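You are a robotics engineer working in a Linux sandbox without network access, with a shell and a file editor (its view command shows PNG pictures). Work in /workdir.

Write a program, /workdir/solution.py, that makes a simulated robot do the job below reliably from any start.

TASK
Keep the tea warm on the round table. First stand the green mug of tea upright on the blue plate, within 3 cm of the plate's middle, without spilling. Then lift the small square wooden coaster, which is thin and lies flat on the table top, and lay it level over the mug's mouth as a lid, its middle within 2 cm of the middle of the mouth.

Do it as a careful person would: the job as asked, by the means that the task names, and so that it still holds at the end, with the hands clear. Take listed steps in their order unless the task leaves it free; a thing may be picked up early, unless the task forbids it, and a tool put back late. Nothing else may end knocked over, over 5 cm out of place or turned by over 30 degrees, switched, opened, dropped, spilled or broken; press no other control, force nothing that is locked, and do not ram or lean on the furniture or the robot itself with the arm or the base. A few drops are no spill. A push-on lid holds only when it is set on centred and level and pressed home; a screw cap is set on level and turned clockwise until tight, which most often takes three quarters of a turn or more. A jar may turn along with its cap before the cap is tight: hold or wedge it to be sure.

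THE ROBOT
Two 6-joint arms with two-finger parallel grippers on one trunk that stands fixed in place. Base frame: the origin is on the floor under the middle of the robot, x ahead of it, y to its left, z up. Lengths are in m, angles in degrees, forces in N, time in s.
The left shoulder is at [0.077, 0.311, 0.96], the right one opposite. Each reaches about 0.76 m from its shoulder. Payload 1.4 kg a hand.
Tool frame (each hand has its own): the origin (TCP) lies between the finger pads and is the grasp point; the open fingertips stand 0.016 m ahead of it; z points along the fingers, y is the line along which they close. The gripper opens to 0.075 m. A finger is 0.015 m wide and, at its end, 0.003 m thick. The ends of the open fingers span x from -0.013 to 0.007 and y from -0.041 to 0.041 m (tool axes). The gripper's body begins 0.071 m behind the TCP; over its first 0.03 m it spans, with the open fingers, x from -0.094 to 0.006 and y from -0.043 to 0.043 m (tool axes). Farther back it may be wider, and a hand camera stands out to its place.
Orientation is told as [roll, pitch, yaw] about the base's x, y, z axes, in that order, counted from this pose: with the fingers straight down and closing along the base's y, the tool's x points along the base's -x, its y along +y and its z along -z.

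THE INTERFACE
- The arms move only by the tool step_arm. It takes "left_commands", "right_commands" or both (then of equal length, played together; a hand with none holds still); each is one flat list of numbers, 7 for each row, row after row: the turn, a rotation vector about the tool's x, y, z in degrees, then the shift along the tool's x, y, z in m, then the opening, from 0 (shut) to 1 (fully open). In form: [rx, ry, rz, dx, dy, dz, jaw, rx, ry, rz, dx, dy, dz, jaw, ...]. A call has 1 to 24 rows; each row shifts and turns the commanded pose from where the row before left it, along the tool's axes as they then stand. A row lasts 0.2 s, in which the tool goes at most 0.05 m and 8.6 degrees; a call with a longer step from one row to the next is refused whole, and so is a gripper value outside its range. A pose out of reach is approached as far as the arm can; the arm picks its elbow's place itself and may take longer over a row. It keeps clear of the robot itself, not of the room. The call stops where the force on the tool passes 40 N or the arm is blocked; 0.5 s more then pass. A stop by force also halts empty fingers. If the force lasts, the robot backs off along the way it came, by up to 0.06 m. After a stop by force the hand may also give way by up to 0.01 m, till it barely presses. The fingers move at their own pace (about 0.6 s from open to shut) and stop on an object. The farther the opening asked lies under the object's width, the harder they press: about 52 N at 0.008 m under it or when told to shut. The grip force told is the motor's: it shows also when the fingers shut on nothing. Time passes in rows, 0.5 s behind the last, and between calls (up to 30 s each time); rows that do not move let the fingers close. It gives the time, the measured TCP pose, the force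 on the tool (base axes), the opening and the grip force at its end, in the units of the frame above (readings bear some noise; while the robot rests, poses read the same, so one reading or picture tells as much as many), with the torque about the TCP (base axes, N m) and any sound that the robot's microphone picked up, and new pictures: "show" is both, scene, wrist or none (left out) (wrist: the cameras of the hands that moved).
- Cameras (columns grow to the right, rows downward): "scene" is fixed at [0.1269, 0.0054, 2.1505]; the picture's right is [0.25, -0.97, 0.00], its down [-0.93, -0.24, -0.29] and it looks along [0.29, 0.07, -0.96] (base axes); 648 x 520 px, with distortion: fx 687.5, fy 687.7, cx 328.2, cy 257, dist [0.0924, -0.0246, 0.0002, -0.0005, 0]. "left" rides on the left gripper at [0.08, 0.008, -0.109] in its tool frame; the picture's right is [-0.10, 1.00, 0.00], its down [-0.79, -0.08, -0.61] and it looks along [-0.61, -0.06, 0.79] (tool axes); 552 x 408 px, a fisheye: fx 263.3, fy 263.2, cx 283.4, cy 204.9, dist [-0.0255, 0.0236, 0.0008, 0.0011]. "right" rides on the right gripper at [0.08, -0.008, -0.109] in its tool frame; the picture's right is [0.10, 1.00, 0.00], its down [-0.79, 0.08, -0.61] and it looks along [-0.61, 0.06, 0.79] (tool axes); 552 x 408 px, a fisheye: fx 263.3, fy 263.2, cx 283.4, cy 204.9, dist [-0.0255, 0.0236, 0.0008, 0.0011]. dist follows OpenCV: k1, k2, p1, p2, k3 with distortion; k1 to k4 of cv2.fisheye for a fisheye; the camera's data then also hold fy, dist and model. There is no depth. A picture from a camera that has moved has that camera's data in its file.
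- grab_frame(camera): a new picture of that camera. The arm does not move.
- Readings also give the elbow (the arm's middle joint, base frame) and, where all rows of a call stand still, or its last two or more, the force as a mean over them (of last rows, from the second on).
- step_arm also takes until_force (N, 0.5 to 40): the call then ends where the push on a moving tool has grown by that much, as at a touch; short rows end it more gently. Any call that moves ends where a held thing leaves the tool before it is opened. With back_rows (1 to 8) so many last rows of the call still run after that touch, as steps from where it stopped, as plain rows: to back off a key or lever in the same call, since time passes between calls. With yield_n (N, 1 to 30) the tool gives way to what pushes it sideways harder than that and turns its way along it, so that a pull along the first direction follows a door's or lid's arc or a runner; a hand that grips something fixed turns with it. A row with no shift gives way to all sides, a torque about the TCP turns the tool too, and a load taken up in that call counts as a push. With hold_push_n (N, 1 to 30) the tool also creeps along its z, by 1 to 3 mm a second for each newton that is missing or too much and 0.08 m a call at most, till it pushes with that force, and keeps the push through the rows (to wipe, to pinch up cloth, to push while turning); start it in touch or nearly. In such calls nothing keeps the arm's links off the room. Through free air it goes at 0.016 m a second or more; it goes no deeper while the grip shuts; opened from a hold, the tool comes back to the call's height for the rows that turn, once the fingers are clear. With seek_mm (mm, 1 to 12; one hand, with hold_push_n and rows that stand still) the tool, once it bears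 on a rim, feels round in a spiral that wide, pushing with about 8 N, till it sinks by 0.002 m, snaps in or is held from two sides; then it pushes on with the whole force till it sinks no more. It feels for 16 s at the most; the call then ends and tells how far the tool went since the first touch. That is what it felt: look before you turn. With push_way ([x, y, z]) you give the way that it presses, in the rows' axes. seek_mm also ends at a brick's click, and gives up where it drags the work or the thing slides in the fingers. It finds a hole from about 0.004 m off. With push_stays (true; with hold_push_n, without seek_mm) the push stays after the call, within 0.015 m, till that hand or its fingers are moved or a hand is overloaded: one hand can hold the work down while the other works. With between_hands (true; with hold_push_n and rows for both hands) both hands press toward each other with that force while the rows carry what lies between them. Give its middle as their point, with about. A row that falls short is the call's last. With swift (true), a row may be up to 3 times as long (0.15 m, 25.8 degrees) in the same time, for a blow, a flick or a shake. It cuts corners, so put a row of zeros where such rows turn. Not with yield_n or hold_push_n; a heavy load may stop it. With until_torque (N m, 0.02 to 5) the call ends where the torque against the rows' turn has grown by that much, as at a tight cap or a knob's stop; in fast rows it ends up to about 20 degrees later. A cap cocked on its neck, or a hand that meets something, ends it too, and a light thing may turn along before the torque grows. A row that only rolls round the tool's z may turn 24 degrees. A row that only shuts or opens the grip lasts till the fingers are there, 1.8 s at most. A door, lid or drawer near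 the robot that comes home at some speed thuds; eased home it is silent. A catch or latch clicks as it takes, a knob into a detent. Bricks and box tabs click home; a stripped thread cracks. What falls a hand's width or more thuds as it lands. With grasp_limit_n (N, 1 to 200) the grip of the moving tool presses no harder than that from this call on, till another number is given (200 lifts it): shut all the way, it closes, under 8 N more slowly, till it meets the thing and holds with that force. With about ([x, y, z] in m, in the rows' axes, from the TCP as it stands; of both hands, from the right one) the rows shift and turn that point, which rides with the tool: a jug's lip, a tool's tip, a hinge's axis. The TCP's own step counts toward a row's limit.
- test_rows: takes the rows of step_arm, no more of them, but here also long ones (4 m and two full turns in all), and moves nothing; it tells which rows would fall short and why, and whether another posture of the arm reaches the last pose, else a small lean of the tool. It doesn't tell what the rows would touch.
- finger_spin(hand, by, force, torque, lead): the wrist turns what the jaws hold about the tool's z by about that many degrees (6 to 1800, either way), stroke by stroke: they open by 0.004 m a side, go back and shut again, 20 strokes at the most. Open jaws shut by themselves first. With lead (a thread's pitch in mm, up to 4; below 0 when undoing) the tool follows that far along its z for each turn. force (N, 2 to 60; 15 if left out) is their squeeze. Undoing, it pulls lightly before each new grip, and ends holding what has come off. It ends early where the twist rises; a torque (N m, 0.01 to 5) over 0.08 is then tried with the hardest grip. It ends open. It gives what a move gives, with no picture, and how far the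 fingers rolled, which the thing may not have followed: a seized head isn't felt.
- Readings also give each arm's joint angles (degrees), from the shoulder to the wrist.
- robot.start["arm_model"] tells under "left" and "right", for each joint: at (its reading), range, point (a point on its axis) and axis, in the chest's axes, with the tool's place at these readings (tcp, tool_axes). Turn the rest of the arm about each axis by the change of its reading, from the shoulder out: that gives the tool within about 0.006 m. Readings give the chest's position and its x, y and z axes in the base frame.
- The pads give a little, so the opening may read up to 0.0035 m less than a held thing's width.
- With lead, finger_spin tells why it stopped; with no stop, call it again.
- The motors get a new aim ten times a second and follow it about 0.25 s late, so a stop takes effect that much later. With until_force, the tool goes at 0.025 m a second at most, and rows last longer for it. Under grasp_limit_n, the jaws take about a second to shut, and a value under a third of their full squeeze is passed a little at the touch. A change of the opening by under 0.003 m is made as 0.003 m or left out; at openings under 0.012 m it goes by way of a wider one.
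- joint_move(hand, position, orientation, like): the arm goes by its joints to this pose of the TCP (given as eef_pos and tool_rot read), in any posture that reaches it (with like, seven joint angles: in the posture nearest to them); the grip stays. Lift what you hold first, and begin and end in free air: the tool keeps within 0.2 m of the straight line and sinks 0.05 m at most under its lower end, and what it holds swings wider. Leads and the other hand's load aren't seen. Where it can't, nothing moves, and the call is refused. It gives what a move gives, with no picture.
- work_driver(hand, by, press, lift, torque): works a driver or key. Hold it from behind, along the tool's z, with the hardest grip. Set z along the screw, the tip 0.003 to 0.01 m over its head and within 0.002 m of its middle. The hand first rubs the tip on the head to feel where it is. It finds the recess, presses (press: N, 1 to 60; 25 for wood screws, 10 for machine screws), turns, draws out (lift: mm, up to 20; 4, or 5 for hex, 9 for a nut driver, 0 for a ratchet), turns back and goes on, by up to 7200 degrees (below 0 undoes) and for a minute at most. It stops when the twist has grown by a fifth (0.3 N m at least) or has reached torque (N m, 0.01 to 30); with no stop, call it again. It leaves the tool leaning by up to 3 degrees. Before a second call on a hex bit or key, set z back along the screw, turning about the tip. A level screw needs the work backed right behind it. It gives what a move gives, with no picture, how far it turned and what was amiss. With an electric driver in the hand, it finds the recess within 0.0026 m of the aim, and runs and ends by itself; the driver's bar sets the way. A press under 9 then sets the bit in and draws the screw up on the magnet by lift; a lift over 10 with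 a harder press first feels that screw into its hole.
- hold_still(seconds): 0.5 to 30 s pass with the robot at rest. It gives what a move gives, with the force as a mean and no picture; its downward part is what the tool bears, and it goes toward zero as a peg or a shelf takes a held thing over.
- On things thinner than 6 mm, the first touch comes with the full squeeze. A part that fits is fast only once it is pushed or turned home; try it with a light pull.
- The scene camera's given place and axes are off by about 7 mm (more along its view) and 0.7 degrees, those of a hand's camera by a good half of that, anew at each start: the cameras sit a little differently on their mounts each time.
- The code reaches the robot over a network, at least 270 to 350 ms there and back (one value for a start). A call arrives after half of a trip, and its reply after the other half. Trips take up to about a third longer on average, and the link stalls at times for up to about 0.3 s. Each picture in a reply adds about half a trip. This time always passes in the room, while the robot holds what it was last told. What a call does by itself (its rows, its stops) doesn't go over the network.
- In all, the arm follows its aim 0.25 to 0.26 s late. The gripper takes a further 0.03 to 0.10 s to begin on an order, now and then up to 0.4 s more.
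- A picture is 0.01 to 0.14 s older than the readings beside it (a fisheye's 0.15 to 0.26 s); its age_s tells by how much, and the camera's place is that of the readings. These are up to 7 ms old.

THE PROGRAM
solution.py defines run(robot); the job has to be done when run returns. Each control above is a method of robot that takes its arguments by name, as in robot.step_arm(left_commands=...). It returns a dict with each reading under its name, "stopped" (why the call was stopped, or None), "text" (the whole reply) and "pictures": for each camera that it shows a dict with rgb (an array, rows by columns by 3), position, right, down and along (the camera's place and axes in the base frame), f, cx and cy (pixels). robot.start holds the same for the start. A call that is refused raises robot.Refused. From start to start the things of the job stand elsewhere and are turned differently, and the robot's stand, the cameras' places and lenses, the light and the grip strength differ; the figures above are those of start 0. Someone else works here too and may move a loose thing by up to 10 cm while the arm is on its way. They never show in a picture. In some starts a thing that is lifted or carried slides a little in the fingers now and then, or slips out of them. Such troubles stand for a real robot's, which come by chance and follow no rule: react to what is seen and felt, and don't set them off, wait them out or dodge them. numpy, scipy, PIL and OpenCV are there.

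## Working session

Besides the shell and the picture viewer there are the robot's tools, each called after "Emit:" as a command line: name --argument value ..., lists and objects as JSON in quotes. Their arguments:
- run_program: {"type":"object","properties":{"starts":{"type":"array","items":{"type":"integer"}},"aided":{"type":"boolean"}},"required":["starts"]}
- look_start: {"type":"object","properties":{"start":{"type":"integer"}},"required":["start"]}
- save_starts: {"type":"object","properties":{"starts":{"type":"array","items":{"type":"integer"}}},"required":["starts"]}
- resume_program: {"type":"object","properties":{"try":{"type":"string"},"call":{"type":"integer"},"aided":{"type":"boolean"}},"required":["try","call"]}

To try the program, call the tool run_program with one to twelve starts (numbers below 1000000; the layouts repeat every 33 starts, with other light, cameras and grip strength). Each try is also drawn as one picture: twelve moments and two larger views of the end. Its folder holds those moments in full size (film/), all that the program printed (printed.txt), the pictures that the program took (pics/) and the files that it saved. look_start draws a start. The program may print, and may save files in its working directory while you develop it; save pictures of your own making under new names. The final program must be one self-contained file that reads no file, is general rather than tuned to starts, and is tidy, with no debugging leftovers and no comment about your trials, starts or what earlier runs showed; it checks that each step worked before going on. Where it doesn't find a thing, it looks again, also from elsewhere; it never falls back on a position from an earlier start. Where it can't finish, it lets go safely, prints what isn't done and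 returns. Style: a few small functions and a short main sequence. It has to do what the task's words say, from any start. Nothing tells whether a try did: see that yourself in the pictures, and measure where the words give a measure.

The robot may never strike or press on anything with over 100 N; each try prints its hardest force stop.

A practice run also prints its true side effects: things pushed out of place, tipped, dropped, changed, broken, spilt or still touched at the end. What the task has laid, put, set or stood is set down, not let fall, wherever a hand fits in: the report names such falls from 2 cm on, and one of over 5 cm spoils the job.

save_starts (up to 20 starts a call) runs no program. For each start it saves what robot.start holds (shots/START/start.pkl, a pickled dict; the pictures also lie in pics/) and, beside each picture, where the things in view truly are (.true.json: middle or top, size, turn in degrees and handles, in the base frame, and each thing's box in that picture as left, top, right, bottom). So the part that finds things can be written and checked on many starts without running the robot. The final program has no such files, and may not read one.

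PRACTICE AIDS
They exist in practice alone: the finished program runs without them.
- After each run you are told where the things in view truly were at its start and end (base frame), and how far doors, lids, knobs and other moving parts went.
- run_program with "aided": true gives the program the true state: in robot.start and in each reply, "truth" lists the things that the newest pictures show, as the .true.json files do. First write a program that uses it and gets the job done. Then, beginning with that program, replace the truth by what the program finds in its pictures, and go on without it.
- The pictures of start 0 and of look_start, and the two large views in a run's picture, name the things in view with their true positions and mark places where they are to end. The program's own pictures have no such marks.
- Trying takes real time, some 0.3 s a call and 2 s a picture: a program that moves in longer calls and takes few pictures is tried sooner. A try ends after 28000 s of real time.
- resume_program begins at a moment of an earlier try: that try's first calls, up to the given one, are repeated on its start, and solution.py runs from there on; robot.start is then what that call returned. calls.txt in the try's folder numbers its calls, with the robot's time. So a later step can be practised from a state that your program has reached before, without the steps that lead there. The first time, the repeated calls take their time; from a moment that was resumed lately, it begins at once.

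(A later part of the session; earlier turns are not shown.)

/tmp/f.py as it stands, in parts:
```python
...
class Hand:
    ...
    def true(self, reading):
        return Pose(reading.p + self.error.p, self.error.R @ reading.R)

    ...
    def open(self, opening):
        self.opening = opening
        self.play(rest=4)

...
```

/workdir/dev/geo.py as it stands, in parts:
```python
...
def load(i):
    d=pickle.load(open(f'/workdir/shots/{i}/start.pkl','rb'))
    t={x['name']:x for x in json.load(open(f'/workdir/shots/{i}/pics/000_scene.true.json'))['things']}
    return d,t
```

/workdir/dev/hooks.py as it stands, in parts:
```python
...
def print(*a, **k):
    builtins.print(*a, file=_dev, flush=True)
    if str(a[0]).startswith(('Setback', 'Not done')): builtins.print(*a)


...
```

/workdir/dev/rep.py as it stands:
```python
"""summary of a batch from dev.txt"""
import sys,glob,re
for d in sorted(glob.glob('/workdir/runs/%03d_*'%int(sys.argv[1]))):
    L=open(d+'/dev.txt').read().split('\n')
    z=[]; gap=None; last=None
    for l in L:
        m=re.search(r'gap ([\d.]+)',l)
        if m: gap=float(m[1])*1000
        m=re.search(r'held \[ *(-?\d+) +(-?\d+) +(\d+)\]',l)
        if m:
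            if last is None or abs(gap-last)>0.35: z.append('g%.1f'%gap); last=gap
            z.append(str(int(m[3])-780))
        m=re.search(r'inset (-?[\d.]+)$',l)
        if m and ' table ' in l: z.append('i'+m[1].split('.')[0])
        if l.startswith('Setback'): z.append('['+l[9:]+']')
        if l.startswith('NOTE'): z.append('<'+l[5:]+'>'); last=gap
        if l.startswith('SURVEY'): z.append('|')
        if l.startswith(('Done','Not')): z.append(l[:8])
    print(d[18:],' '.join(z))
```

```bash
cd /workdir; for d in runs/019_start31 runs/022_start12 runs/024_start31 runs/025_start31 runs/026_start18; do echo == $d; grep -B9 -m1 "mug has left" $d/dev.txt | cut -c1-260; done; for r in 26 28 29 30 31; do python3 dev/rep.py $r | cut -c1-200; done
```

```text
== runs/019_start31
 14 t30 l pinch/pinch/open [648 277 856] miss [-1  1  0] F [0.6, -0.1, 2.9] gap 0.0085 trim [ 0.   0.   0.1  0.2 -0.1  0.2]  q [ -1.8  47.8 -18.7 108.4   1.3   2.6]
 15 t31 l pinch/pinch/relax [648 277 857] miss [0 0 1] F [0.4, -0.2, 0.8] gap 0.0085 trim [0. 0. 0. 0. 0. 0.]  q [ -1.8  47.7 -18.6 108.3   1.3   2.6]
 16 t32 l bear/move/drive [648 276 859] miss [1 0 2] F [-2.1, 0.4, -5.2] gap 0.0085 trim [0. 0. 0. 0. 0. 0.]  q [ -1.8  47.5 -18.6 108.3   1.2   2.6]
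NOTE dip 48 gap 0.0085
 17 t34 l steer/move/drive [646 276 884] miss [-2  0 -5] F [-0.4, -0.5, -7.7] gap 0.0085 trim [0. 0. 0. 0. 0. 0.]  q [ -1.8  46.7 -23.6 115.4   1.2   2.7]
   look 018_left table err [ -3 -11 -10] [-2.4  1.6  3.3] chg [-2 -1 -2] miss [-4  0 -7] [0.3 1.1 0.2] t128/149 p45/45 c0/0|t127/147 p45/45 c0/0|m66/71|m66/71 held [640 241 806] tilt [ 1.6 -0.6] grip [ 52 -35  55] 
 19 t37 l steer/move/drive [646 277 884] miss [-2  0 -4] F [-3.1, 0.1, -6.5] gap 0.0085 trim [ 0.  -0.1 -0.1 -0.  -0.1  0. ]  q [ -1.6  46.5 -23.5 114.8   0.6   2.8]
   look 020_left table err [ -4 -14 -10] [-2.5  1.7  3.5] chg [-1 -3  0] miss [-3 -3 -4] [0.2 0.8 0.3] t130/150 p45/45 c0/0|t133/151 p45/45 c0/0|m64/71|m64/71 held [642 238 809] tilt [ 1.  -0.2] grip [ 52 -35  55] 
 22 t43 l steer/move/drive [614 145 926] miss [0 0 0] F [0.4, 0.3, 1.5] gap 0.0000 trim [0. 0. 0. 0. 0. 0.]  q [-15.2  35.8 -10.8 105.6   4.2  -2.2]
Setback: the mug has left the fingers
== runs/022_start12
   look 018_left plate err [-4  7  7] [-0.2 -3.7  2.4] chg [-3 -4 -2] miss [-8 -4 -5] [0.4 1.3 0.5] t138/157 p38/38 c3/11|t140/157 p38/38 c3/11|m63/72|m64/72 held [552 235 788] tilt [1.2 0.5] grip [ 51 -37  54] 
 19 t36 l move/drive/drive [568 275 869] miss [-2  0  1] F [-7.7, -0.5, -3.6] gap 0.0082 trim [ 0.  -0.  -0.1 -0.3 -0.  -0. ]  q [ -3.4  34.7   1.5 107.1  -1.6   3.4]
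   look 020_left plate err [-4  6  7] [-0.2 -3.7  2.3] chg [-1 -1  1] miss [-2 -1  2] [-0.   0.2 -0. ] t141/162 p36/36 c2/10|t141/162 p36/36 c2/10|m64/72|m64/72 held [560 239 794] tilt [ 0.2 -0. ] grip [ 51 -37  54] 
 21 t39 l move_mug/drive/drive [568 241 864] miss [-2  0 -4] F [-4.5, 0.7, -3.4] gap 0.0082 trim [ 0.   0.1 -0.1 -0.6 -0.1 -0. ]  q [ -7.2  36.1   0.4 107.   -0.9   2.5]
   look 022_left plate err [-3  9  8] [-0.3 -3.7  2.2] chg [1 3 1] miss [-1  3 -3] [ 0.   0.7 -0.4] t151/176 p44/44 c6/19|t150/176 p45/44 c6/19|m64/72|m64/72 held [559 209 790] tilt [ 0.7 -0.1] grip [ 51 -37  54] 
 23 t42 l move_mug/drive/drive [567 191 863] miss [-2  1 -4] F [-11.5, 2.6, -4.1] gap 0.0082 trim [ 0.  -0.1 -0.1 -0.7 -0.1 -0.1]  q [-13.2  37.8  -2.1 107.7   0.7  -0.1]
   look 024_left plate err [-3  8  8] [-0.7 -3.6  2.1] chg [ 0 -1  0] miss [-1 -1 -3] [-0.2  0.6 -0. ] t134/151 p46/46 c14/33|t134/151 p46/46 c14/33|m64/72|m64/72 held [557 154 789] tilt [0.3 0.3] grip [ 51 -37  54] 
 25 t45 l move_mug/drive/drive [576 138 898] miss [ 8 -1 11] F [-7.1, 2.6, 0.2] gap 0.0038 trim [-0.  -0.2 -0.1 -0.8 -0.1 -0.1]  q [-18.6  38.8 -11.  113.3   1.9  -1.3]
   look [] plate err [-3  8  8] [-0.7 -3.6  2.1] chg [0 0 0] miss [-1  1 -1] [ 0.2  0.3 -0. ]   
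Setback: the mug has left the fingers
== runs/024_start31
   look 281_right plate err [ -7 -15 -14] [-1.4  2.6 -0.4] chg [0 0 0] miss [-65 -33 -23] [-0.2  0.   0. ] t122/134 p45/45 c0/0|t122/134 p45/45 c0/0|m96/115|m96/115 held [674 -49 789] tilt [-1.  -0.9] grip [ 70 -26  80] 
282 t431 r move/drive/drive [647 -23 891] miss [-67 -35 -23] F [-3.9, -1.3, -0.4] gap 0.0031 trim [ 0.   3.  -3.   3.  -0.2  0.1]  q [ 27.2  71.1 -69.8 131.7  -1.7  -7.9] stops so far: 1
   look 283_right plate err [ -7 -16 -13] [-1.4  2.6 -0.5] chg [-1  0  1] miss [-68 -35 -23] [ 0.1 -0.5 -0.1] t123/136 p45/45 c0/0|t122/136 p45/45 c0/0|m96/117|m96/117 held [671 -52 789] tilt [-1.1 -0.8] grip [ 69 -25  81] 
284 t434 r move/drive/drive [646 -24 892] miss [-68 -36 -23] F [-2.9, -1.0, -2.4] gap 0.0031 trim [ 0.   3.  -3.   3.  -0.1  0. ]  q [ 27.1  71.5 -70.9 132.5  -1.6  -8.1] stops so far: 1
   look 285_right plate err [ -7 -16 -13] [-1.4  2.6 -0.5] chg [0 0 0] miss [-69 -35 -23] [ 0.7 -1.  -0. ] t121/135 p46/45 c0/0|t119/135 p46/45 c0/0|m96/118|m96/118 held [671 -52 789] tilt [-1.1 -0.8] grip [ 69 -25  82] 
286 t437 r move/drive/drive [646 -23 892] miss [-69 -35 -22] F [2.1, 1.4, -2.0] gap 0.0031 trim [ 0.   3.  -3.   3.  -0.1 -0. ]  q [ 27.2  71.9 -71.9 133.2  -1.7  -8.2] stops so far: 1
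   look 287_right plate err [ -7 -15 -13] [-1.3  2.7 -0.5] chg [0 0 0] miss [-69 -35 -23] [ 0.7 -0.9 -0. ] t116/134 p46/46 c0/0|t116/134 p46/46 c0/0|m96/119|m96/118 held [671 -52 789] tilt [-1.  -0.8] grip [ 69 -25  82] 
Setback: the right hand stays 79 mm off its goal
289 t441 r travel/drive/drive [656 -19 994] miss [-1  0 -2] F [-1.7, -0.7, -0.2] gap 0.0000 trim [0. 0. 0. 0. 0. 0.]  q [ 26.8  63.5 -71.3 129.6  -0.5  -7.5] stops so far: 1
Setback: the mug has left the fingers
== runs/025_start31
 48 t87 r move/drive/drive [547  96 865] miss [0 0 1] F [-9.6, -7.7, 1.1] gap 0.0400 trim [ 0.   0.2 -0.2  0.1 -0.   0.1]  q [ 40.   49.8 -17.9  93.2   0.8  -0.3]
   look 049_right mug err [  4 -14 -14] [-2.2  1.8 -0.3] chg [ 0 -2 -1] miss [ 0 -2  1] [-0.  -0.2  0.7] t68/71 p40/41 m60/78 c0/0|t68/71 p40/41 m61/78 c0/0  
 50 t90 r pinch/pinch/open [549  96 867] miss [ 3 -1  3] F [-3.6, -2.5, 0.1] gap 0.0070 trim [ 0.   0.2 -0.1 -0.1 -0.   0.2]  q [ 40.   49.7 -17.9  92.4   0.7  -0.3]
 51 t91 r pinch/pinch/relax [550  95 867] miss [0 0 0] F [0.8, 0.7, 0.1] gap 0.0070 trim [0. 0. 0. 0. 0. 0.]  q [ 39.9  49.7 -18.   92.5   0.6  -0.4]
 52 t93 r move/drive/drive [550  96 870] miss [1 0 3] F [8.0, 5.4, -4.2] gap 0.0070 trim [0. 0. 0. 0. 0. 0.]  q [ 40.   49.5 -18.   92.4   0.3  -0.5]
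NOTE dip 37 gap 0.0070
 53 t95 r move_mug/drive/drive [547  92 876] miss [ -3  -3 -10] F [4.1, 3.0, -7.8] gap 0.0062 trim [0. 0. 0. 0. 0. 0.]  q [ 40.   48.7 -19.3  96.1   0.3  -0.5]
   look 054_right plate err [  1 -15 -16] [-2.3  2.6 -0.3] chg [-3 -1 -1] miss [ -6  -4 -11] [-1.1  2.  -0.1] t71/73 p39/39 c0/0|t71/73 p39/39 c0/0|m44/69|m40/69|m79/104|m79/104|m24/66|m24/66 held [577  73 788] tilt [-5.3 -5.5] grip [ 60 -35  65] 
 56 t99 r move/drive/drive [562 104 930] miss [0 0 0] F [-1.6, -0.9, -0.9] gap 0.0000 trim [0. 0. 0. 0. 0. 0.]  q [ 40.4  52.6 -38.8 111.3  -1.4  -1.9]
Setback: the mug has left the fingers
== runs/026_start18
 29 t54 l move_mug/drive/drive [566 276 887] miss [ 7  0 17] F [2.6, 1.5, 3.8] gap 0.0031 trim [0. 0. 0. 0. 0. 0.]  q [ -4.8  31.6  -1.1 116.3  -0.6   0.5]
   look 030_left plate err [11 14 -1] [ 1.3 -0.4  1.4] chg [-2 -5 -1] miss [ 4 -5 16] [-0.1 -2.3  0.7] t148/188 p4/3 c11/11|t149/186 p5/4 c10/10|m26/98|m81/113|m29/104|m29/104|m30/75|m30/75 held [567 238 782] tilt [-0.5 -1.6] grip [ 53 -35  89] 
 31 t57 l move/drive/drive [552 275 887] miss [-3 -1 -7] F [7.9, -1.8, -4.9] gap 0.0031 trim [ 0.   0.5  0.4 -0.1 -0.1 -0. ]  q [ -3.2  28.2   4.7 112.5  -4.2   0.7]
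   look 032_left plate err [10 12 -3] [ 1.3 -0.2  1.1] chg [ 0 -1 -2] miss [-3 -3 -9] [-0.2  1.  -0.3] t153/189 p14/14 c14/17|t153/190 p14/14 c14/17|m98/114|m99/114|m34/111|m52/122|m28/116|m38/76 held [558 237 780] tilt [-1.2 -1.1] grip [ 53 -32  92] 
 33 t60 l move/drive/drive [552 277 892] miss [-2  0 -3] F [10.5, -0.7, -4.1] gap 0.0031 trim [ 0.1  0.3  0.2  0.1 -0.   0.1]  q [ -2.   27.2   4.8 112.8  -6.4   0.5]
   look 034_left plate err [10 12 -3] [ 1.3 -0.3  1.1] chg [ 0  0 -1] miss [-2  1 -4] [ 0.3  0.7 -0.1] t154/193 p15/15 c14/18|t154/193 p15/15 c14/18|m101/114|m101/114|m50/121|m60/122|m29/116|m39/77 held [558 240 787] tilt [-1.7 -0. ] grip [ 53 -31  92] 
 35 t62 l move/drive/drive [551 277 891] miss [-2  0 -4] F [2.1, -1.7, -6.0] gap 0.0031 trim [ 0.1  0.2  0.2 -0.1 -0.1 -0. ]  q [ -1.7  27.1   5.1 112.6  -7.1   0.4]
   look 036_left plate err [11 12 -3] [ 1.3 -0.2  1.1] chg [0 0 0] miss [-2  0 -4] [ 0.4  0.7 -0.2] t156/195 p17/17 c14/19|t156/195 p17/17 c14/19|m96/114|m96/114|m60/122|m61/122|m31/117|m40/77 held [558 238 788] tilt [-1.8  0.5] grip [ 53 -30  92] 
 38 t69 l move_mug/drive/drive [532 103 915] miss [-1 -1  0] F [1.6, -1.0, 0.8] gap 0.0000 trim [0. 0. 0. 0. 0. 0.]  q [-23.3  28.4  -1.1 114.3  -0.9  -8.2]
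Setback: the mug has left the fingers
start12 | <dip 50 gap 0.0078> g10.9 5 g3.2 4 | <dip 50 gap 0.0070> 8 14 10 18 10 | Done: th
start17 | <dip 58 gap 0.0063> 8 17 9 12 2 | <lean [592 101 780] [0. 0.] 64/109 54/109 23/105 20/105 true tilt 0> <dip 36 gap 0.0074> 8 8 17 9 | Done: th
start18 | <dip 58 gap 0.0074> 7 15 g6.8 9 g3.4 33 [the left hand doesn't see the plate where it was] | 2 0 7 8 [the mug has left the fingers] | <dip 58 gap 0.0068> 7 14 g6.2 19 [the left hand doesn't 
start19 | <dip 37 gap 0.0067> 6 5 3 3 4 4 5 3 3 12 11 10 14 10 | Done: th
start21 | <dip 42 gap 0.0082> 6 12 12 17 19 10 | Done: th
start23 | <dip 37 gap 0.0070> 1 9 11 18 21 9 | Done: th
start24 | <dip 42 gap 0.0081> 3 17 10 19 16 10 | Done: th
start25 | <dip 36 gap 0.0084> 4 16 6 7 19 9 | Done: th
start29 | <dip 58 gap 0.0076> 7 16 11 8 9 3 | <lean [570  53 780] [0. 0.] 88/126 89/126 18/122 17/123 true tilt 0> <dip 53 gap 0.0063> 10 22 12 22 9 | Done: th
start31 | <dip 56 gap 0.0077> 8 17 8 g7.1 9 3 | <dip 37 gap 0.0072> 4 14 g6.0 22 20 12 13 | Done: th
start32 | <dip 52 gap 0.0068> 10 18 10 12 14 24 10 19 8 | Done: th
start9 | <dip 52 gap 0.0073> 12 18 7 4 | <dip 27 gap 0.0083> 5 g7.9 7 13 12 20 8 | Done: th
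start101 | <dip 55 gap 0.0069> 7 20 10 2 9 24 21 9 | <press dip 60> i80 i37 i29 i29 i28 | g4.6 55 142 127 111 100 | Done: th
start107 | <dip 58 gap 0.0080> 9 11 12 18 9 | [the right hand doesn't see the coaster where it was] | <press dip 60> i68 i31 i25 | g4.6 60 146 127 111 100 | Done: th
start109 | <dip 41 gap 0.0078> 0 13 13 16 18 9 | <press dip 60> i41 i33 i30 i29 i26 | g4.4 59 141 128 110 100 | Done: th
start110 | <dip 45 gap 0.0064> 4 15 7 15 18 10 | <press dip 60> i134 i124 | <press dip 60> i79 i36 i30 i27 | g4.6 59 149 125 109 99 | Done: th
start111 | <dip 50 gap 0.0077> 8 13 12 17 18 10 | <press dip 60> i110 i49 i26 i20 i18 i17 | g4.6 59 147 127 110 96 | Done: th
start112 | <dip 58 gap 0.0078> 9 16 11 17 16 9 | <press dip 60> i104 i41 i31 i28 | g4.6 62 138 127 109 99 | Done: th
start113 | <dip 42 gap 0.0086> 5 15 13 13 16 10 | <press dip 60> i47 i30 i27 | g4.6 49 131 128 107 98 | Done: th
start114 | <dip 50 gap 0.0083> 8 11 12 16 9 | [the right hand doesn't see the coaster where it was] | <press dip 60> i53 i30 i27 | g4.6 58 148 127 108 98 | Done: th
start115 | <dip 58 gap 0.0078> 7 18 8 11 19 19 9 | <press dip 60> i30 i22 i17 | g4.7 61 144 127 110 99 | Done: th
start117 | <dip 58 gap 0.0074> 7 17 12 16 g6.8 10 | [the right hand doesn't see the coaster where it was] | <press dip 60> i43 i34 i26 | g4.7 61 153 130 110 96 | [the mug has its lid on but stands off
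start125 | <dip 50 gap 0.0082> 14 6 15 14 18 8 | <press dip 60> i73 i27 i20 i20 i17 | g4.5 57 142 128 107 97 | Done: th
start130 | <dip 56 gap 0.0082> 12 g7.8 6 17 12 4 | <lean [562  77 780] [0. 0.] 77/117 74/116 25/120 33/119 true tilt None> <dip 37 gap 0.0074> 2 g7.0 15 g6.2 19 g6.6 21 g6.2 10 | [the right hand doesn
start100 | <dip 47 gap 0.0078> 6 15 9 19 9 | <press dip 60> i30 i22 i18 | g4.4 57 135 126 109 99 | Done: th
start102 | <dip 58 gap 0.0073> 7 15 6 9 19 10 | [the right hand doesn't see the coaster where it was] | <press dip 60> i37 i31 i26 | g4.6 52 144 128 113 99 | Done: th
start119 | <dip 49 gap 0.0080> 14 13 16 11 14 10 | <press dip 60> i105 i46 i35 i30 i30 i29 i28 i27 | g4.6 63 134 127 110 99 | Done: th
start120 | <dip 41 gap 0.0077> 9 11 9 15 17 10 | <press dip 60> i40 i31 i28 | g4.5 59 138 126 110 99 | Done: th
start121 | <dip 38 gap 0.0079> 6 13 11 17 9 | <press dip 60> i92 i37 i30 i27 | g4.6 58 141 126 110 100 | Done: th
start122 | <dip 37 gap 0.0082> 3 11 g7.4 15 22 10 | <press dip 60> i40 i31 i27 | g4.6 61 138 126 107 114 109 98 | Done: th
start123 | <dip 40 gap 0.0089> 4 11 15 12 19 10 | <press dip 60> i111 i103 i97 | <press dip 60> i45 i34 i26 | g4.6 54 155 122 114 98 | Done: th
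start124 | <dip 35 gap 0.0081> 3 15 4 7 22 19 9 | <press dip 60> i67 i35 i31 i29 i29 i28 | g4.5 57 142 125 109 100 | Done: th
start126 | <dip 50 gap 0.0085> 9 16 8 17 19 9 | <press dip 56> i82 i32 i29 i27 | g4.4 56 140 128 109 97 | Done: th
start127 | <dip 58 gap 0.0078> 9 12 14 20 16 10 | [the right hand doesn't see the coaster where it was] | <press dip 60> i71 i37 i29 i29 | g4.6 63 140 127 108 98 | Done: th
start150 | <dip 58 gap 0.0075> 8 17 10 18 10 | <press dip 60> i74 i37 i31 i30 i26 | g4.6 63 149 128 112 99 | Done: th
start99 | <dip 43 gap 0.0073> 3 15 9 21 16 g7.7 10 | [the right hand doesn't see the coaster where it was] | <press dip 60> i35 i26 | g4.6 56 145 127 108 112 101 | Done: th
start103 | <dip 54 gap 0.0068> 5 19 10 4 13 21 20 9 | <press dip 60> i130 i71 i36 i28 | g4.6 56 130 128 110 99 | Done: th
start104 | <dip 47 gap 0.0080> 11 12 10 19 16 10 | <press dip 59> i74 i35 i25 | g4.5 55 141 130 111 101 | Done: th
start105 | <dip 58 gap 0.0074> 5 15 13 g7.0 15 9 | <press dip 60> i110 i52 i29 i23 i20 | g4.5 59 145 128 109 98 | Done: th
start106 | <dip 59 gap 0.0077> 11 11 21 18 9 | <press dip 60> i72 i30 i29 i25 | g4.7 56 135 129 114 100 | Done: th
start108 | <dip 52 gap 0.0072> 8 20 11 g3.6 10 12 | <dip 27 gap 0.0083> 5 10 11 g7.6 11 17 9 | <press dip 60> i40 i26 | g4.3 60 142 125 105 109 98 | Done: th
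start116 | <dip 58 gap 0.0065> 7 13 g5.8 9 3 | <dip 58 gap 0.0058> 6 14 15 0 | <dip 58 gap 0.0056> 7 9 0 | <dip 58 gap 0.0061> 10 14 0 | <dip 58 gap 0.0061> 10 11 1 | <dip 58 gap 0.0061> 5 9 18 g5.4 7
start118 | <dip 35 gap 0.0068> 5 8 9 10 23 19 8 | [the right hand doesn't see the coaster where it was] | <press dip 60> i157 i104 i48 i33 i25 | g4.4 59 139 126 109 100 | Done: th
start128 | <dip 57 gap 0.0076> 1 17 12 13 2 | <lean [559  72 780] [0. 0.] 115/130 108/130 20/126 24/128 true tilt None> <dip 53 gap 0.0065> 21 8 22 16 9 | <press dip 53> i81 i34 i31 i25 | g4.6 61 145 
start129 | <dip 45 gap 0.0071> 4 22 10 5 6 7 g6.5 20 20 10 | <press dip 60> i75 i30 i25 | g4.4 58 146 124 112 99 | Done: th
start131 | <dip 54 gap 0.0072> 10 10 16 19 8 | <press dip 60> i83 i34 i31 i28 | g4.6 64 153 127 112 101 | Done: th
start141 | <dip 52 gap 0.0071> 6 g12.6 13 g4.4 4 11 11 3 | <dip 52 gap 0.0065> 3 22 7 8 g6.1 12 16 4 | <dip 28 gap 0.0075> 3 6 9 22 8 | <press dip 60> i41 i27 | g4.4 61 141 123 109 98 | Done: th
start163 | <dip 56 gap 0.0077> 8 15 11 14 g7.3 3 | <lean [584  66 780] [0. 0.] 74/110 75/110 23/111 20/111 true tilt None> <dip 37 gap 0.0080> 4 15 19 8 | <press dip 58> i78 i36 i28 | g4.6 56 138 120 
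start144 | <dip 50 gap 0.0071> 5 13 12 16 17 9 | <press dip 59> i108 i47 i30 i20 i19 i18 i14 | g4.7 58 147 127 110 97 | Done: th
start149 | <dip 58 gap 0.0059> 12 9 13 0 | <dip 38 gap 0.0089> 7 14 g7.8 12 13 14 12 | [the right hand doesn't see the coaster where it was] | <press dip 50> i166 i158 i151 | <press dip 61> i112 i97 |
start151 | <dip 36 gap 0.0071> 5 7 8 13 23 19 9 | [the right hand doesn't see the coaster where it was] | <press dip 60> i51 i31 i25 | g4.4 58 141 128 111 100 | Done: th
start153 | <dip 42 gap 0.0085> 9 13 11 15 16 8 | <press dip 60> i39 i28 | g4.4 59 137 122 112 100 | 152 147 125 109 98 | Done: th
start155 | <dip 35 gap 0.0072> 2 9 18 22 8 | <press dip 60> i43 i32 i28 | g4.4 61 138 124 108 96 | Done: th
start156 | <dip 39 gap 0.0083> 3 11 16 19 10 | [the right hand doesn't see the coaster where it was] | <press dip 54> i83 i36 i24 | g4.5 56 138 124 109 98 | Done: th
start157 | <dip 33 gap 0.0070> 1 19 7 10 6 8 23 9 | <press dip 60> i66 i34 i30 i29 i25 | g4.7 58 144 128 108 99 | Done: th
start161 | <dip 58 gap 0.0069> 9 14 15 14 3 | <lean [551  38 780] [0. 0.] 95/133 96/133 20/128 22/129 true tilt None> <dip 54 gap 0.0061> 13 17 17 9 | [the right hand doesn't see the coaster where it 
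start174 | <dip 52 gap 0.0066> 15 12 g5.7 5 13 4 | <dip 28 gap 0.0075> 4 10 13 17 9 | [the right hand doesn't see the coaster where it was] | <press dip 60> i69 i35 i27 | g4.5 63 145 123 112 98 | Done
start182 | <dip 59 gap 0.0067> 11 16 g4.6 9 g4.1 9 | <dip 34 gap 0.0087> g8.1 4 6 9 19 9 | <press dip 60> i113 i103 i99 | <press dip 60> i43 i30 i24 i19 | g4.6 55 154 128 107 100 | Done: th
start183 | <dip 58 gap 0.0074> 5 17 10 13 16 9 | <press dip 60> i71 i33 i29 i29 i28 | g4.6 59 153 128 108 100 | Done: th
start196 | <dip 55 gap 0.0074> 5 17 10 12 11 3 | <dip 37 gap 0.0072> 3 11 20 14 8 | <press dip 58> i77 i36 i28 | g4.8 55 140 123 114 99 | Done: th
```

```bash
cd /workdir; python3 dev/rep.py 33; sed -n 1,75p runs/033_start227/dev.txt | cut -c1-250 | tail -60
```

```text
start221 | <dip 37 gap 0.0073> 3 9 14 17 9 | [the right hand doesn't see the coaster where it was] | <press dip 60> i87 i37 i29 i26 | g4.6 61 136 128 106 107 99 | Done: th
start227 | <dip 58 gap 0.0066> 7 22 12 10 12 3 | <lean [558  43 780] [0. 0.] 102/136 102/136 21/130 23/130 true tilt 0> <dip 53 gap 0.0061> 11 14 [the mug has left the fingers] | <dip 51 gap 0.0082> 3 16 19 13 9 | <press dip 60> i99 i91 i90 | <press dip 60> i45 i29 i24 | g4.6 58 146 127 107 98 | Done: th
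   look 015_left mug err [-3 -4 -8] [-0.4  2.8  2.9] chg [0 0 1] miss [ 0 -1  3] [ 0.1 -0.2  0.1] t142/176 p58/57 m96/117 c20/28|t141/176 p58/57 m96/117 c20/28  
 16 t32 l pinch/pinch/open [616 215 859] miss [0 0 2] F [-6.0, 1.3, 0.6] gap 0.0066 trim [ 0.1  0.3 -0.2  0.2 -0.1  0.1]  q [ -8.2  48.2 -23.7 120.9  -1.4   4.6]
 17 t33 l pinch/pinch/relax [616 214 859] miss [0 0 1] F [-4.5, 0.9, -1.4] gap 0.0066 trim [0. 0. 0. 0. 0. 0.]  q [ -8.3  48.1 -23.8 121.   -1.3   4.6]
 18 t35 l move/drive/drive [616 214 861] miss [0 0 2] F [-0.7, 0.8, -5.1] gap 0.0066 trim [0. 0. 0. 0. 0. 0.]  q [ -8.3  47.9 -23.6 120.8  -1.4   4.7]
NOTE dip 58 gap 0.0066
 19 t36 l move_mug/drive/drive [614 214 866] miss [-2  0 -3] F [-4.0, 0.7, -7.4] gap 0.0066 trim [0. 0. 0. 0. 0. 0.]  q [ -8.3  47.8 -25.  123.1  -1.4   4.7]
   look 020_left plate err [ -7  -7 -11] [-0.3  2.9  3.6] chg [-3 -3 -4] miss [-5 -2 -6] [0.2 0.8 0.6] t135/174 p59/59 c21/28|t137/174 p59/59 c21/27|m80/98|m80/98|m35/98|m61/105|m33/64|m34/64 held [604 176 787] tilt [-0.6  1.5] grip [ 41 -38  64] 
 21 t38 l move/drive/drive [622 215 879] miss [4 1 9] F [-10.2, 2.0, -4.9] gap 0.0066 trim [ 0.  -0.1  0.  -0.3  0.  -0. ]  q [ -8.5  49.2 -30.7 126.3   0.7   6.2]
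   look 022_left plate err [ -7  -6 -10] [-0.4  2.6  3.9] chg [0 1 1] miss [ 3  2 10] [ 0.3 -1.8  0.5] t148/174 p54/54 c19/24|t146/175 p54/54 c19/24|m80/98|m81/98|m61/106|m61/106|m36/70|m35/69 held [617 183 802] tilt [-2.1 -0.5] grip [ 41 -38  64] 
 23 t41 l move/drive/drive [619 215 870] miss [0 1 0] F [-11.5, 2.2, -5.7] gap 0.0065 trim [ 0.   0.2  0.   0.  -0.2 -0. ]  q [ -8.6  51.  -32.3 128.2   0.3   6.4]
   look 024_left plate err [ -7  -5 -10] [-0.2  2.6  4. ] chg [0 1 0] miss [0 1 0] [0.1 0.3 0.1] t141/177 p56/56 c20/26|t141/177 p56/56 c19/26|m79/98|m79/98|m59/106|m60/106|m35/69|m35/69 held [611 182 792] tilt [-0.1 -0.6] grip [ 41 -38  64] 
 25 t45 l move_mug/drive/drive [568  72 867] miss [-2  1 -3] F [-13.5, 6.6, -6.2] gap 0.0065 trim [-0.   0.1  0.3 -0.2 -0.2 -0. ]  q [-24.   48.7 -27.7 126.6   0.5   6.1]
   look 026_left plate err [-5 -1 -9] [1.  2.8 3.7] chg [2 4 1] miss [ 0  5 -2] [ 1.3  0.5 -0.3] t150/221 p26/26 c31/32|t150/220 p25/25 c31/32|m76/98|m76/98|m60/106|m59/106|m32/69|m33/69 held [552  47 790] tilt [ 0.  -1.4] grip [ 40 -38  64] 
 27 t48 l move/drive/drive [571  72 869] miss [1 0 0] F [-0.6, 1.3, -4.5] gap 0.0065 trim [-0.   0.1  0.1 -0.2 -0.2 -0.1]  q [-24.1  48.5 -27.6 125.8  -0.5   5.3]
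   look 028_left plate err [-4  2 -9] [1.  2.9 3.3] chg [1 3 0] miss [2 3 0] [-0.  -0.  -0.5] t149/220 p24/24 c26/26|t149/221 p24/24 c26/26|m75/98|m75/98|m61/106|m61/106|m43/69|m42/70 held [554  44 792] tilt [0.  0.1] grip [ 41 -38  64] 
 29 t51 l move/drive/drive [573  75 860] miss [1 0 3] F [3.5, -1.1, 0.2] gap 0.0065 trim [-0.1  0.1  0.  -0.1 -0.2 -0.1]  q [-24.1  48.8 -25.9 123.5  -0.4   5.3]
 30 t52 l move/drive/drive [572  75 859] miss [0 0 2] F [7.6, -2.8, 4.0] gap 0.0065 trim [-0.1  0.1  0.  -0.1 -0.2 -0.1]  q [-24.1  48.5 -25.1 122.9  -0.4   5.5]
   look 031_left plate err [-3  2 -8] [0.8 2.7 3.2] chg [0 0 2] miss [0 0 3] [-0.2 -0.6 -0.1] t144/211 p24/24 c27/28|t144/211 p24/24 c27/28|m76/98|m76/98|m61/106|m63/106|m42/70|m35/69 held [555  44 783] tilt [-0.5  0.6] grip [ 40 -39  64] 
 32 t55 l set_down/let_go/relax [573  76 861] miss [1 1 1] F [1.9, -1.4, 1.0] gap 0.0065 trim [0. 0. 0. 0. 0. 0.]  q [-24.   48.5 -25.2 122.9  -0.4   5.5]
 33 t57 l set_down/let_go/open [572  76 859] miss [ 0  1 -1] F [2.1, -0.1, 0.0] gap 0.0405 trim [0. 0. 0. 0. 0. 0.]  q [-24.   48.6 -25.  122.9  -0.3   5.5]
 34 t59 l move/drive/drive [557  82 927] miss [1 1 1] F [-4.2, 2.2, -3.6] gap 0.0405 trim [0. 0. 0. 0. 0. 0.]  q [-24.1  41.9 -28.6 132.8  -0.2   5.5]
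 35 t63 l travel/drive/drive [ 330  431 1033] miss [0 1 3] F [1.3, 0.3, 2.0] gap 0.0405 trim [0. 0. 0. 0. 0. 0.]  q [ 34.3  -6.2   8.8 156.5 -28.2  52.3]
SURVEY {'table': ([1059, -76, 780], 0), 'plate': ([642, -115, 780], 0), 'mug': ([558, 43, 780], -105), 'coaster': ([690, -345, 780], 88)} inset 132 m36/36 p87/87 m36/36 c38/47
TRUTH {'green mug': ([0.555, 0.031, 0.826], -106.0, 0), 'waffle plate': ([0.644, -0.11, 0.786], -71.0, None), 'wooden coaster': ([0.689, -0.34, 0.783], -1.0, 0)}
 37 t68 r travel/drive/drive [544  -5 967] miss [-1  0  3] F [-3.3, -2.0, -2.1] gap 0.0399 trim [0. 0. 0. 0. 0. 0.]  q [ 31.4  43.5 -36.9 135.   -0.4   0.9]
   look 038_right table err [  1 -15 -13] [-3.9  3.2  2.4] chg [  1 -15 -13] miss [  0 -14 -11] [-3.5  3.   2.9] t104/154 p71/71 m98/135 c0/0|t103/152 p71/71 m104/135 c0/0  
NOTE lean [558  43 780] [0. 0.] 102/136 102/136 21/130 23/130 true tilt 0
   look 039_right mug err [  3 -14 -14] [-3.9  3.2  2.3] chg [2 0 0] miss [  2 -14 -10] [-3.5  3.   2.7] t103/152 p71/71 m104/135 c0/0|t103/152 p71/71 m103/135 c0/0  
 40 t74 r travel/drive/drive [516  52 943] miss [ 0 -1  5] F [-2.3, -0.9, -1.2] gap 0.0399 trim [0. 0. 0. 0. 0. 0.]  q [ 38.8  44.8 -35.3 129.3   0.    1.4]
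   look 041_right mug err [  6 -17 -17] [-4.6  2.6  2.3] chg [ 3 -2 -3] miss [ 3 -4  1] [-0.6 -0.8  0.1] t85/98 p49/48 m107/135 c0/0|t84/97 p48/48 m112/135 c0/0  
 42 t77 r move/drive/drive [524  57 911] miss [ 1 -2  4] F [0.5, 0.1, 2.6] gap 0.0399 trim [0. 0. 0. 0. 0. 0.]  q [ 39.   47.3 -33.3 124.7   0.4   2.1]
   look 043_right mug err [  6 -18 -16] [-4.6  2.6  2.2] chg [ 0 -1  1] miss [ 1 -3  5] [-0.  -0.4 -0.2] t87/94 p49/49 m107/138 c0/0|t87/94 p49/49 m106/138 c0/0  
 44 t80 r move/drive/drive [537  69 857] miss [ 0 -1  1] F [-11.6, -9.1, -1.4] gap 0.0399 trim [ 0.   0.2 -0.1 -0.   0.1  0.1]  q [ 39.1  54.3 -33.7 118.5   0.4   2.3]
   look 045_right mug err [  6 -20 -15] [-4.4  2.8  2.2] chg [ 0 -2  1] miss [ 0 -3  1] [ 0.   0.1 -0.2] t80/84 p32/33 m75/115 c0/0|t80/83 p33/33 m74/115 c0/0  
 46 t83 r pinch/pinch/open [538  70 859] miss [2 0 2] F [0.9, 0.1, 2.5] gap 0.0063 trim [ 0.1  0.3 -0.1 -0.1  0.2  0.1]  q [ 39.1  54.3 -33.5 117.5   1.    2.2]
 47 t84 r pinch/pinch/relax [538  69 859] miss [0 0 0] F [0.8, 0.9, -0.1] gap 0.0063 trim [0. 0. 0. 0. 0. 0.]  q [ 39.   54.2 -33.3 117.3   1.    2.3]
 48 t86 r move/drive/drive [540  68 862] miss [ 1 -2  2] F [-7.0, -4.9, -4.2] gap 0.0061 trim [0. 0. 0. 0. 0. 0.]  q [ 38.9  54.1 -33.5 117.5   1.    2.1]
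NOTE dip 53 gap 0.0061
 49 t87 r move_mug/drive/drive [538  67 868] miss [-1 -1 -1] F [-5.6, -4.0, -6.6] gap 0.0061 trim [0. 0. 0. 0. 0. 0.]  q [ 38.9  53.9 -34.9 119.7   0.8   2.1]
   look 050_right plate err [  2 -19 -17] [-4.2  3.1  2.2] chg [-5  1 -2] miss [-5  0 -1] [ 0.1  0.3 -0. ] t69/71 p28/28 c0/0|t69/71 p28/27 c0/0|m70/99|m69/99|m27/101|m41/109|m35/67|m36/67 held [555  41 791] tilt [-0.8 -0.9] grip [ 48 -35  60] 
 51 t90 r move/drive/drive [543  71 872] miss [0 2 2] F [-12.7, -9.9, -6.2] gap 0.0061 trim [-0.  -0.   0.1 -0.3  0.1  0. ]  q [ 38.3  56.1 -40.1 122.1   2.    1.9]
   look 052_right plate err [  0 -19 -17] [-4.3  2.8  2.8] chg [-1  0  0] miss [-1  1  2] [ 0.4 -0.3  0.8] t66/70 p27/27 c0/0|t66/69 p27/28 c0/0|m70/99|m69/99|m40/109|m41/109|m34/66|m35/66 held [562  44 794] tilt [-0.5 -1.6] grip [ 47 -35  60] 
 54 t94 r move_mug/drive/drive [571  40 920] miss [ 1 -1  0] F [1.7, 0.7, 0.5] gap 0.0000 trim [0. 0. 0. 0. 0. 0.]  q [ 34.5  55.2 -48.1 128.5   1.7   2. ]
Setback: the mug has left the fingers
 55 t95 r withdraw/let_go/relax [571  40 920] miss [0 0 0] F [1.1, 0.4, -0.1] gap 0.0000 trim [0. 0. 0. 0. 0. 0.]  q [ 34.5  55.2 -48.1 128.5   1.7   2. ]
 56 t98 r move/drive/drive [556  27 992] miss [1 0 9] F [0.0, -0.1, -1.8] gap 0.0000 trim [0. 0. 0. 0. 0. 0.]  q [ 34.3  51.5 -57.6 140.5   1.7   1.9]
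 57 t102 r travel/drive/drive [ 331 -431 1032] miss [ 1 -1  2] F [0.7, 0.8, 1.0] gap 0.0000 trim [0. 0. 0. 0. 0. 0.]  q [-32.8  -9.4  10.3 155.2  28.2 -43.2]
SURVEY {'table': ([1059, -76, 780], 0), 'plate': ([642, -115, 780], 0), 'mug': ([567, 62, 780], -117), 'coaster': ([690, -345, 780], 88)} inset 132 m37/37 p87/87 m37/37 c39/47
TRUTH {'green mug': ([0.561, 0.051, 0.826], -118.0, 0), 'waffle plate': ([0.644, -0.11, 0.786], -71.0, None), 'wooden coaster': ([0.689, -0.34, 0.783], -1.0, 0)}
 59 t108 r travel/drive/drive [516  63 967] miss [0 1 4] F [-2.7, -3.0, -1.3] gap 0.0399 trim [0. 0. 0. 0. 0. 0.]  q [ 39.5  44.7 -39.2 129.3   1.7  -0. ]
   look 060_right mug err [  5 -15 -18] [-4.7  2.4  2.4] chg [ 5  3 -1] miss [5 4 3] [-0.3 -0.8  0.1] t94/124 p36/36 m107/117 c0/0|t94/125 p36/36 m105/117 c0/0  
 61 t112 r travel/drive/drive [523  66 944] miss [0 0 7] F [-7.5, -4.7, -2.2] gap 0.0399 trim [0. 0. 0. 0. 0. 0.]  q [ 38.5  46.5 -38.4 128.5   5.8  -4.2]
   look 062_right mug err [  5 -15 -17] [-4.5  2.3  2.2] chg [0 1 1] miss [-1  1  8] [ 0.5 -0.8 -0.4] t94/114 p35/35 m106/127 c0/0|t94/114 p35/35 m105/127 c0/0  
 63 t115 r move/drive/drive [528  72 901] miss [-2 -1 -6] F [1.9, 3.0, 1.2] gap 0.0399 trim [0. 0. 0. 0. 0. 0.]  q [ 38.5  50.9 -37.1 124.5   5.9  -4.5]
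   look 064_right mug err [  4 -16 -16] [-4.5  2.4  2.2] chg [-1 -2  1] miss [-2 -3 -4] [-0.5  0.5 -0.2] t81/85 p37/37 m91/133 c0/0|t81/85 p37/37 m93/133 c0/0  
 65 t118 r move/drive/drive [544  86 861] miss [ 2 -1  4] F [-10.7, -8.5, -1.1] gap 0.0399 trim [-0.  -0.1 -0.2 -0.   0.1 -0. ]  q [ 38.7  57.2 -38.5 118.    5.7  -4.3]
   look 066_right mug err [  6 -19 -16] [-4.4  2.4  2.2] chg [ 2 -3  0] miss [ 3 -3  4] [ 0.6 -0.5 -0. ] t49/67 p34/34 m75/117 c0/0|t49/67 p34/34 m74/117 c0/0  
 67 t120 r move/drive/drive [542  87 860] miss [0 1 3] F [-2.5, -1.6, 1.2] gap 0.0399 trim [ 0.1  0.1 -0.3  0.2  0.  -0. ]  q [ 39.3  57.4 -38.9 118.4   5.6  -4.1]
   look 068_right mug err [  6 -20 -16] [-4.3  2.4  2.1] chg [ 0 -1  0] miss [0 0 3] [ 0.5 -0.3  0.2] t48/66 p32/32 m71/116 c0/0|t48/66 p32/32 m70/116 c0/0  
 69 t124 r pinch/pinch/open [541  85 860] miss [ 0 -1  3] F [-5.3, -5.3, 0.1] gap 0.0082 trim [ 0.1  0.3 -0.5  0.4 -0.   0. ]  q [ 39.2  57.5 -39.1 118.8   5.7  -4.2]
```

```bash
cd /workdir; sed -n 15,45p runs/033_start221/dev.txt | cut -c1-250
```

```text
 14 t29 l move/drive/drive [636 227 866] miss [1 0 2] F [-3.6, 0.6, 0.7] gap 0.0400 trim [-0.1 -0.  -0.  -0.1  0.1 -0. ]  q [-8.8 38.1  2.9 82.3  3.4 -2. ]
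   look 015_left mug err [ -2   7 -19] [0.1 4.4 0.5] chg [ 0 -1 -1] miss [1 0 1] [-0.1 -0.3  0.6] t106/117 p44/43 m66/77 c0/0|t106/119 p44/43 m66/77 c0/0  
 16 t32 l pinch/pinch/open [637 228 866] miss [2 0 2] F [-2.1, 0.3, 1.3] gap 0.0073 trim [-0.1 -0.   0.1 -0.2  0.   0. ]  q [-8.7 38.1  2.9 82.   3.4 -1.9]
 17 t33 l pinch/pinch/relax [637 228 866] miss [0 1 0] F [-2.1, 0.2, 0.6] gap 0.0073 trim [0. 0. 0. 0. 0. 0.]  q [-8.6 38.   2.9 82.   3.4 -1.8]
 18 t35 l move/drive/drive [638 228 868] miss [1 0 2] F [-4.5, 1.0, -3.7] gap 0.0073 trim [0. 0. 0. 0. 0. 0.]  q [-8.6 37.9  2.9 81.9  3.3 -1.8]
NOTE dip 37 gap 0.0073
 19 t36 l move_mug/drive/drive [636 227 871] miss [-2  0 -5] F [6.1, -1.8, -7.9] gap 0.0073 trim [0. 0. 0. 0. 0. 0.]  q [-8.7 37.6  2.  83.9  3.4 -1.8]
   look 020_left plate err [ -5   6 -22] [0.3 4.8 0.3] chg [-3 -1 -3] miss [-4 -1 -8] [ 0.3  1.3 -0.1] t103/124 p43/41 c0/0|t103/124 p41/43 c0/0|m55/69|m58/69|m27/106|m47/110|m30/66|m38/69 held [627 192 783] tilt [ 0.4 -0.1] grip [ 69 -36  49] 
 21 t39 l move/drive/drive [638 229 873] miss [-1  1 -3] F [0.6, -1.2, -6.8] gap 0.0073 trim [ 0.  -0.2  0.1 -0.3 -0.   0. ]  q [-8.4 37.6  1.4 83.4  3.2 -1.6]
   look 022_left plate err [ -7   3 -23] [0.3 4.8 0.7] chg [-2 -3 -1] miss [-3 -3 -3] [0.2 0.2 0.3] t103/122 p41/41 c0/0|t105/124 p42/42 c0/0|m61/69|m61/69|m46/110|m46/110|m28/66|m28/66 held [632 190 789] tilt [-1.   0.1] grip [ 69 -36  49] 
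 23 t44 l move_mug/drive/drive [675  27 880] miss [-2  2 -3] F [-16.9, 8.7, -6.9] gap 0.0073 trim [ 0.  -0.2 -0.1 -0.2  0.  -0. ]  q [-25.9  62.5 -46.8 108.3   9.3  -4.4]
   look 024_left plate err [ -7  14 -22] [2.  4.5 0.3] chg [ 0 11  0] miss [-2 13 -3] [ 1.8  0.  -0.7] t50/69 p41/41 c3/3|t49/69 p41/41 c3/3|m63/69|m63/69|m45/110|m44/110|m28/66|m28/66 held [661   8 794] tilt [ 0.  -2.1] grip [ 69 -36  49] 
 25 t47 l move/drive/drive [678  26 886] miss [2 1 3] F [-15.5, 7.9, -6.1] gap 0.0073 trim [-0.   0.1 -0.9  0.2  0.1 -0.1]  q [-26.5  65.4 -53.2 111.1   9.2  -6.8]
   look 026_left plate err [ -9  16 -23] [2.1 4.6 0. ] chg [-2  2 -1] miss [ 0  3 -1] [ 0.2  0.2 -0.1] t49/68 p41/41 c3/3|t48/67 p41/41 c3/3|m62/69|m61/69|m46/110|m46/110|m27/66|m27/66 held [663  -5 797] tilt [-0. -0.] grip [ 69 -36  49] 
 27 t50 l move/drive/drive [679  28 875] miss [ 3 -1  4] F [17.3, -8.1, -2.2] gap 0.0073 trim [-0.1 -0.1 -0.3 -0.1  0.1 -0.1]  q [-26.5  66.1 -51.9 108.6   9.3  -6.7]
 28 t51 l move/drive/drive [676  29 872] miss [0 0 1] F [13.2, -7.0, 1.0] gap 0.0073 trim [-0.1 -0.1 -0.3 -0.1  0.1 -0.1]  q [-26.5  65.3 -50.1 108.3   9.2  -6.7]
   look 029_left plate err [ -8  15 -21] [ 2.   4.3 -0.2] chg [ 1 -1  2] miss [1 0 3] [-0.  -0.4 -0.2] t43/63 p44/43 c2/3|t43/62 p43/42 c1/3|m63/69|m63/69|m47/110|m43/111|m28/66|m28/66 held [664  -6 789] tilt [-0.5  0.2] grip [ 69 -36  49] 
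 30 t54 l set_down/let_go/relax [676  28 873] miss [0 1 0] F [8.5, -3.5, 0.9] gap 0.0073 trim [0. 0. 0. 0. 0. 0.]  q [-26.5  65.2 -49.7 108.    9.3  -6.6]
 31 t56 l set_down/let_go/open [676  28 872] miss [ 0  0 -2] F [5.0, -2.0, 0.5] gap 0.0403 trim [0. 0. 0. 0. 0. 0.]  q [-26.5  65.3 -49.6 107.9   9.2  -6.6]
 32 t58 l move/drive/drive [650  36 931] miss [1 1 1] F [12.7, -6.0, 0.9] gap 0.0403 trim [0. 0. 0. 0. 0. 0.]  q [-26.9  53.7 -41.  110.8   9.6  -7. ]
 33 t63 l travel/drive/drive [ 331  431 1034] miss [1 1 4] F [1.4, 0.2, 2.0] gap 0.0403 trim [0. 0. 0. 0. 0. 0.]  q [ 32.1  -8.5   8.3 155.  -27.9  45.6]
SURVEY {'table': ([1002, -20, 780], 0), 'plate': ([663, -8, 780], 0), 'mug': ([667, -8, 786], -99), 'coaster': ([539, -219, 780], 47)} inset 85 m33/36 p93/93 m33/36 c49/53
TRUTH {'green mug': ([0.674, -0.029, 0.832], -97.0, 0), 'waffle plate': ([0.672, -0.013, 0.786], 180.0, None), 'wooden coaster': ([0.549, -0.225, 0.783], 138.0, 0)}
 35 t68 r travel/drive/drive [ 517 -219  909] miss [0 2 3] F [-2.9, -1.3, -1.0] gap 0.0000 trim [0. 0. 0. 0. 0. 0.]  q [ 10.1  25.8   1.4 122.4   0.1  -0. ]
   look 036_right coaster err [-12   4  -1] [0.4 1.  1.2] chg [-12   4  -1] miss [-12   6   2] [0.6 0.6 1.3] t252/313 p56/56 m55/83 c78/81|t250/312 p56/56 m55/83 c78/81  
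 37 t72 r move/drive/drive [ 537 -215  832] miss [1 2 2] F [-3.0, -0.5, 1.8] gap 0.0000 trim [0. 0. 0. 0. 0. 0.]  q [  9.6  37.6   1.5 109.7  -0.8   0.3]
   look 038_right coaster err [-12   4  -1] [0.4 1.  1.2] chg [0 0 0] miss [1 2 2] [ 0.1 -0.2  0.2] t177/202 p47/51 m40/48 c1/77|t178/202 p47/51 m40/48 c1/77  
Setback: the right hand doesn't see the coaster where it was
 39 t74 r withdraw/let_go/relax [ 537 -215  832] miss [0 1 0] F [-3.8, -0.8, -0.3] gap 0.0000 trim [0. 0. 0. 0. 0. 0.]  q [  9.7  37.7   1.3 109.8  -0.7   0.2]
 40 t76 r move/drive/drive [ 520 -217  899] miss [0 1 2] F [1.9, -0.2, -1.5] gap 0.0000 trim [0. 0. 0. 0. 0. 0.]  q [  9.7  28.5  -0.  119.8  -0.6   0.2]
 41 t80 r travel/drive/drive [ 332 -432 1033] miss [ 2 -2  3] F [2.2, 0.1, 1.1] gap 0.0000 trim [0. 0. 0. 0. 0. 0.]  q [-32.8  -4.8   8.8 152.9  24.3 -46.6]
```

```bash
cd /workdir; for r in runs/00*_start* runs/01[0-4]_start*; do echo "$r $(wc -l < $r/solution.py) handle:$(grep -ci handle $r/solution.py) $(head -c 150 $r/printed.txt | tr '\n' ' ')"; done; ls old src; grep -il handle dev/*.py | tr '\n' ' '; ls shots | tr '\n' ' '; ls start0/pics
```

```text
runs/003_start2 109 handle:0 park       r t=2.3 p [ 0.2996 -0.3504  0.9504] err [-0.4 -0.4  0.4] [0.  0.5 0. ] F [3.0, 0.6, 1.6] op 0.075 0.0  view1      l t=4.9 p [0.5483 0.2691 
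runs/004_start2 119 handle:0 cview      r t=3.1 p [ 0.6253 -0.2198  0.9086] err [-1.7 -2.8  5.6] [-0.1 -0.2 -0.2] lag [-1.7 -2.8  5.6] F [-0.5, 0.5, -0.5] op 0.0 38.5  time: 3.1 l
runs/005_start2 988 handle:9   1 t2 l withdraw/travel/swing [ 319  430 1029] miss [-1  0 -1] F [0.1, -0.6, -0.8] gap 0.0750 trim [0. 0. 0. 0. 0. 0.]    2 t5 r withdraw/travel/swin
runs/006_start2 992 handle:7   1 t2 l withdraw/travel/swing [ 319  430 1028] miss [-1  0 -2] F [4.0, 3.2, 3.2] gap 0.0750 trim [0. 0. 0. 0. 0. 0.]    2 t5 r withdraw/travel/swing 
runs/007_start2 484 handle:4 limit None {'stopped': None, 'time': 1.3, 'truth': [{'name': 'green mug', 'centre': [0.625, 0.204, 0.826], 'size': [0.116, 0.08, 0.092], 'yaw': -90.0,
runs/008_start2 993 handle:7   1 t3 l withdraw/travel/drive [ 328  429 1028] miss [-2 -1 -2] F [1.5, 1.1, 0.6] gap 0.0750 trim [0. 0. 0. 0. 0. 0.]    2 t6 r withdraw/travel/drive 
runs/009_start2 922 handle:7 left 75 -13 26 left hand would fall short: row 13, 14, 15, 16, 17, 18, 19 (row 13: the arm would meet the robot's body; short by 0.033 m and 3.0 degre
runs/010_start2 930 handle:7 20 [' -93.0 body', ' -78.0  the other arm', ' -81.0  the other arm', ' -84.0  the other arm', ' -95.0 body', ' -98.0 body'] 35 [' -78.0  the other arm
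runs/011_start2 1011 handle:7   1 t3 l withdraw/travel/drive [ 328  429 1028] miss [-2 -1 -2] F [-1.7, -1.5, -2.8] gap 0.0750 trim [0. 0. 0. 0. 0. 0.]  q [ 33.4  -6.2  10.9 155.2 -
runs/012_start2 944 handle:7 start t 0.0 [264.2 -70.1 986.2] aim-read [0. 0. 0. 0. 0. 0.] [42.9, 14.3, 0.0, 86.9, 78.5, 90.1, 42.7] 0.075 look t 6.3 [ 330.  -431.3 1028.8] aim-rea
runs/013_start2 1025 handle:8   1 t3 l withdraw/travel/drive [ 328  429 1028] miss [-2 -1 -2] F [-1.7, -1.5, -2.8] gap 0.0750 trim [0. 0. 0. 0. 0. 0.]  q [ 33.4  -6.2  10.9 155.2 -
runs/014_start2 1025 handle:8   1 t3 l withdraw/travel/drive [ 328  429 1027] miss [-2 -1 -3] F [0.5, 0.8, -0.5] gap 0.0750 trim [0. 0. 0. 0. 0. 0.]  q [ 33.3  -6.   10.8 155.4 -24
old:
a_head.py
b_vision.py
final_a.py
src_016
src_018
src_023
src_024
src_027
src_028
src_030
src_031

src:
a_head.py
b_vision.py
c_hand.py
d_scene.py
e_plan.py
f_steps.py
dev/sol_014.py dev/t10.py 0 1 10 11 12 13 14 15 16 17 18 19 2 20 21 22 23 24 25 26 27 28 29 3 30 31 32 4 5 6 7 8 9 000_left.json
000_left.png
000_right.json
000_right.png
000_scene.json
000_scene.png
```

```bash
cd /workdir; python3 - <<'E'
import json,glob
for f in sorted(glob.glob('shots/*/*scene*.true.json')+glob.glob('shots/*/pics/*scene*.true.json'))[:2]:
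    print(f); 
    for t in json.load(open(f)):
        if 'mug' in t['name'] or 'plate' in t['name']: print(t)
E
find . -name "*.true.json" | head -3; python3 - <<'E'
import cv2,numpy as np
d='/workdir/runs/032_start221/pics/'
a=cv2.imread(d+'047_left.png')[0:260,60:330]; b=cv2.imread(d+'014_left.png')[0:260,100:370]
cv2.imwrite('/workdir/dev/a.png',cv2.resize(np.hstack([a,b]),None,fx=2.5,fy=2.5,interpolation=cv2.INTER_CUBIC))
E
```

```text
shots/0/pics/000_scene.true.json
./shots/3/pics/000_scene.true.json
./shots/3/pics/000_right.true.json
./shots/3/pics/000_left.true.jsonTraceback (most recent call last):
  File "<stdin>", line 5, in <module>
TypeError: string indices must be integers, not 'str'
```

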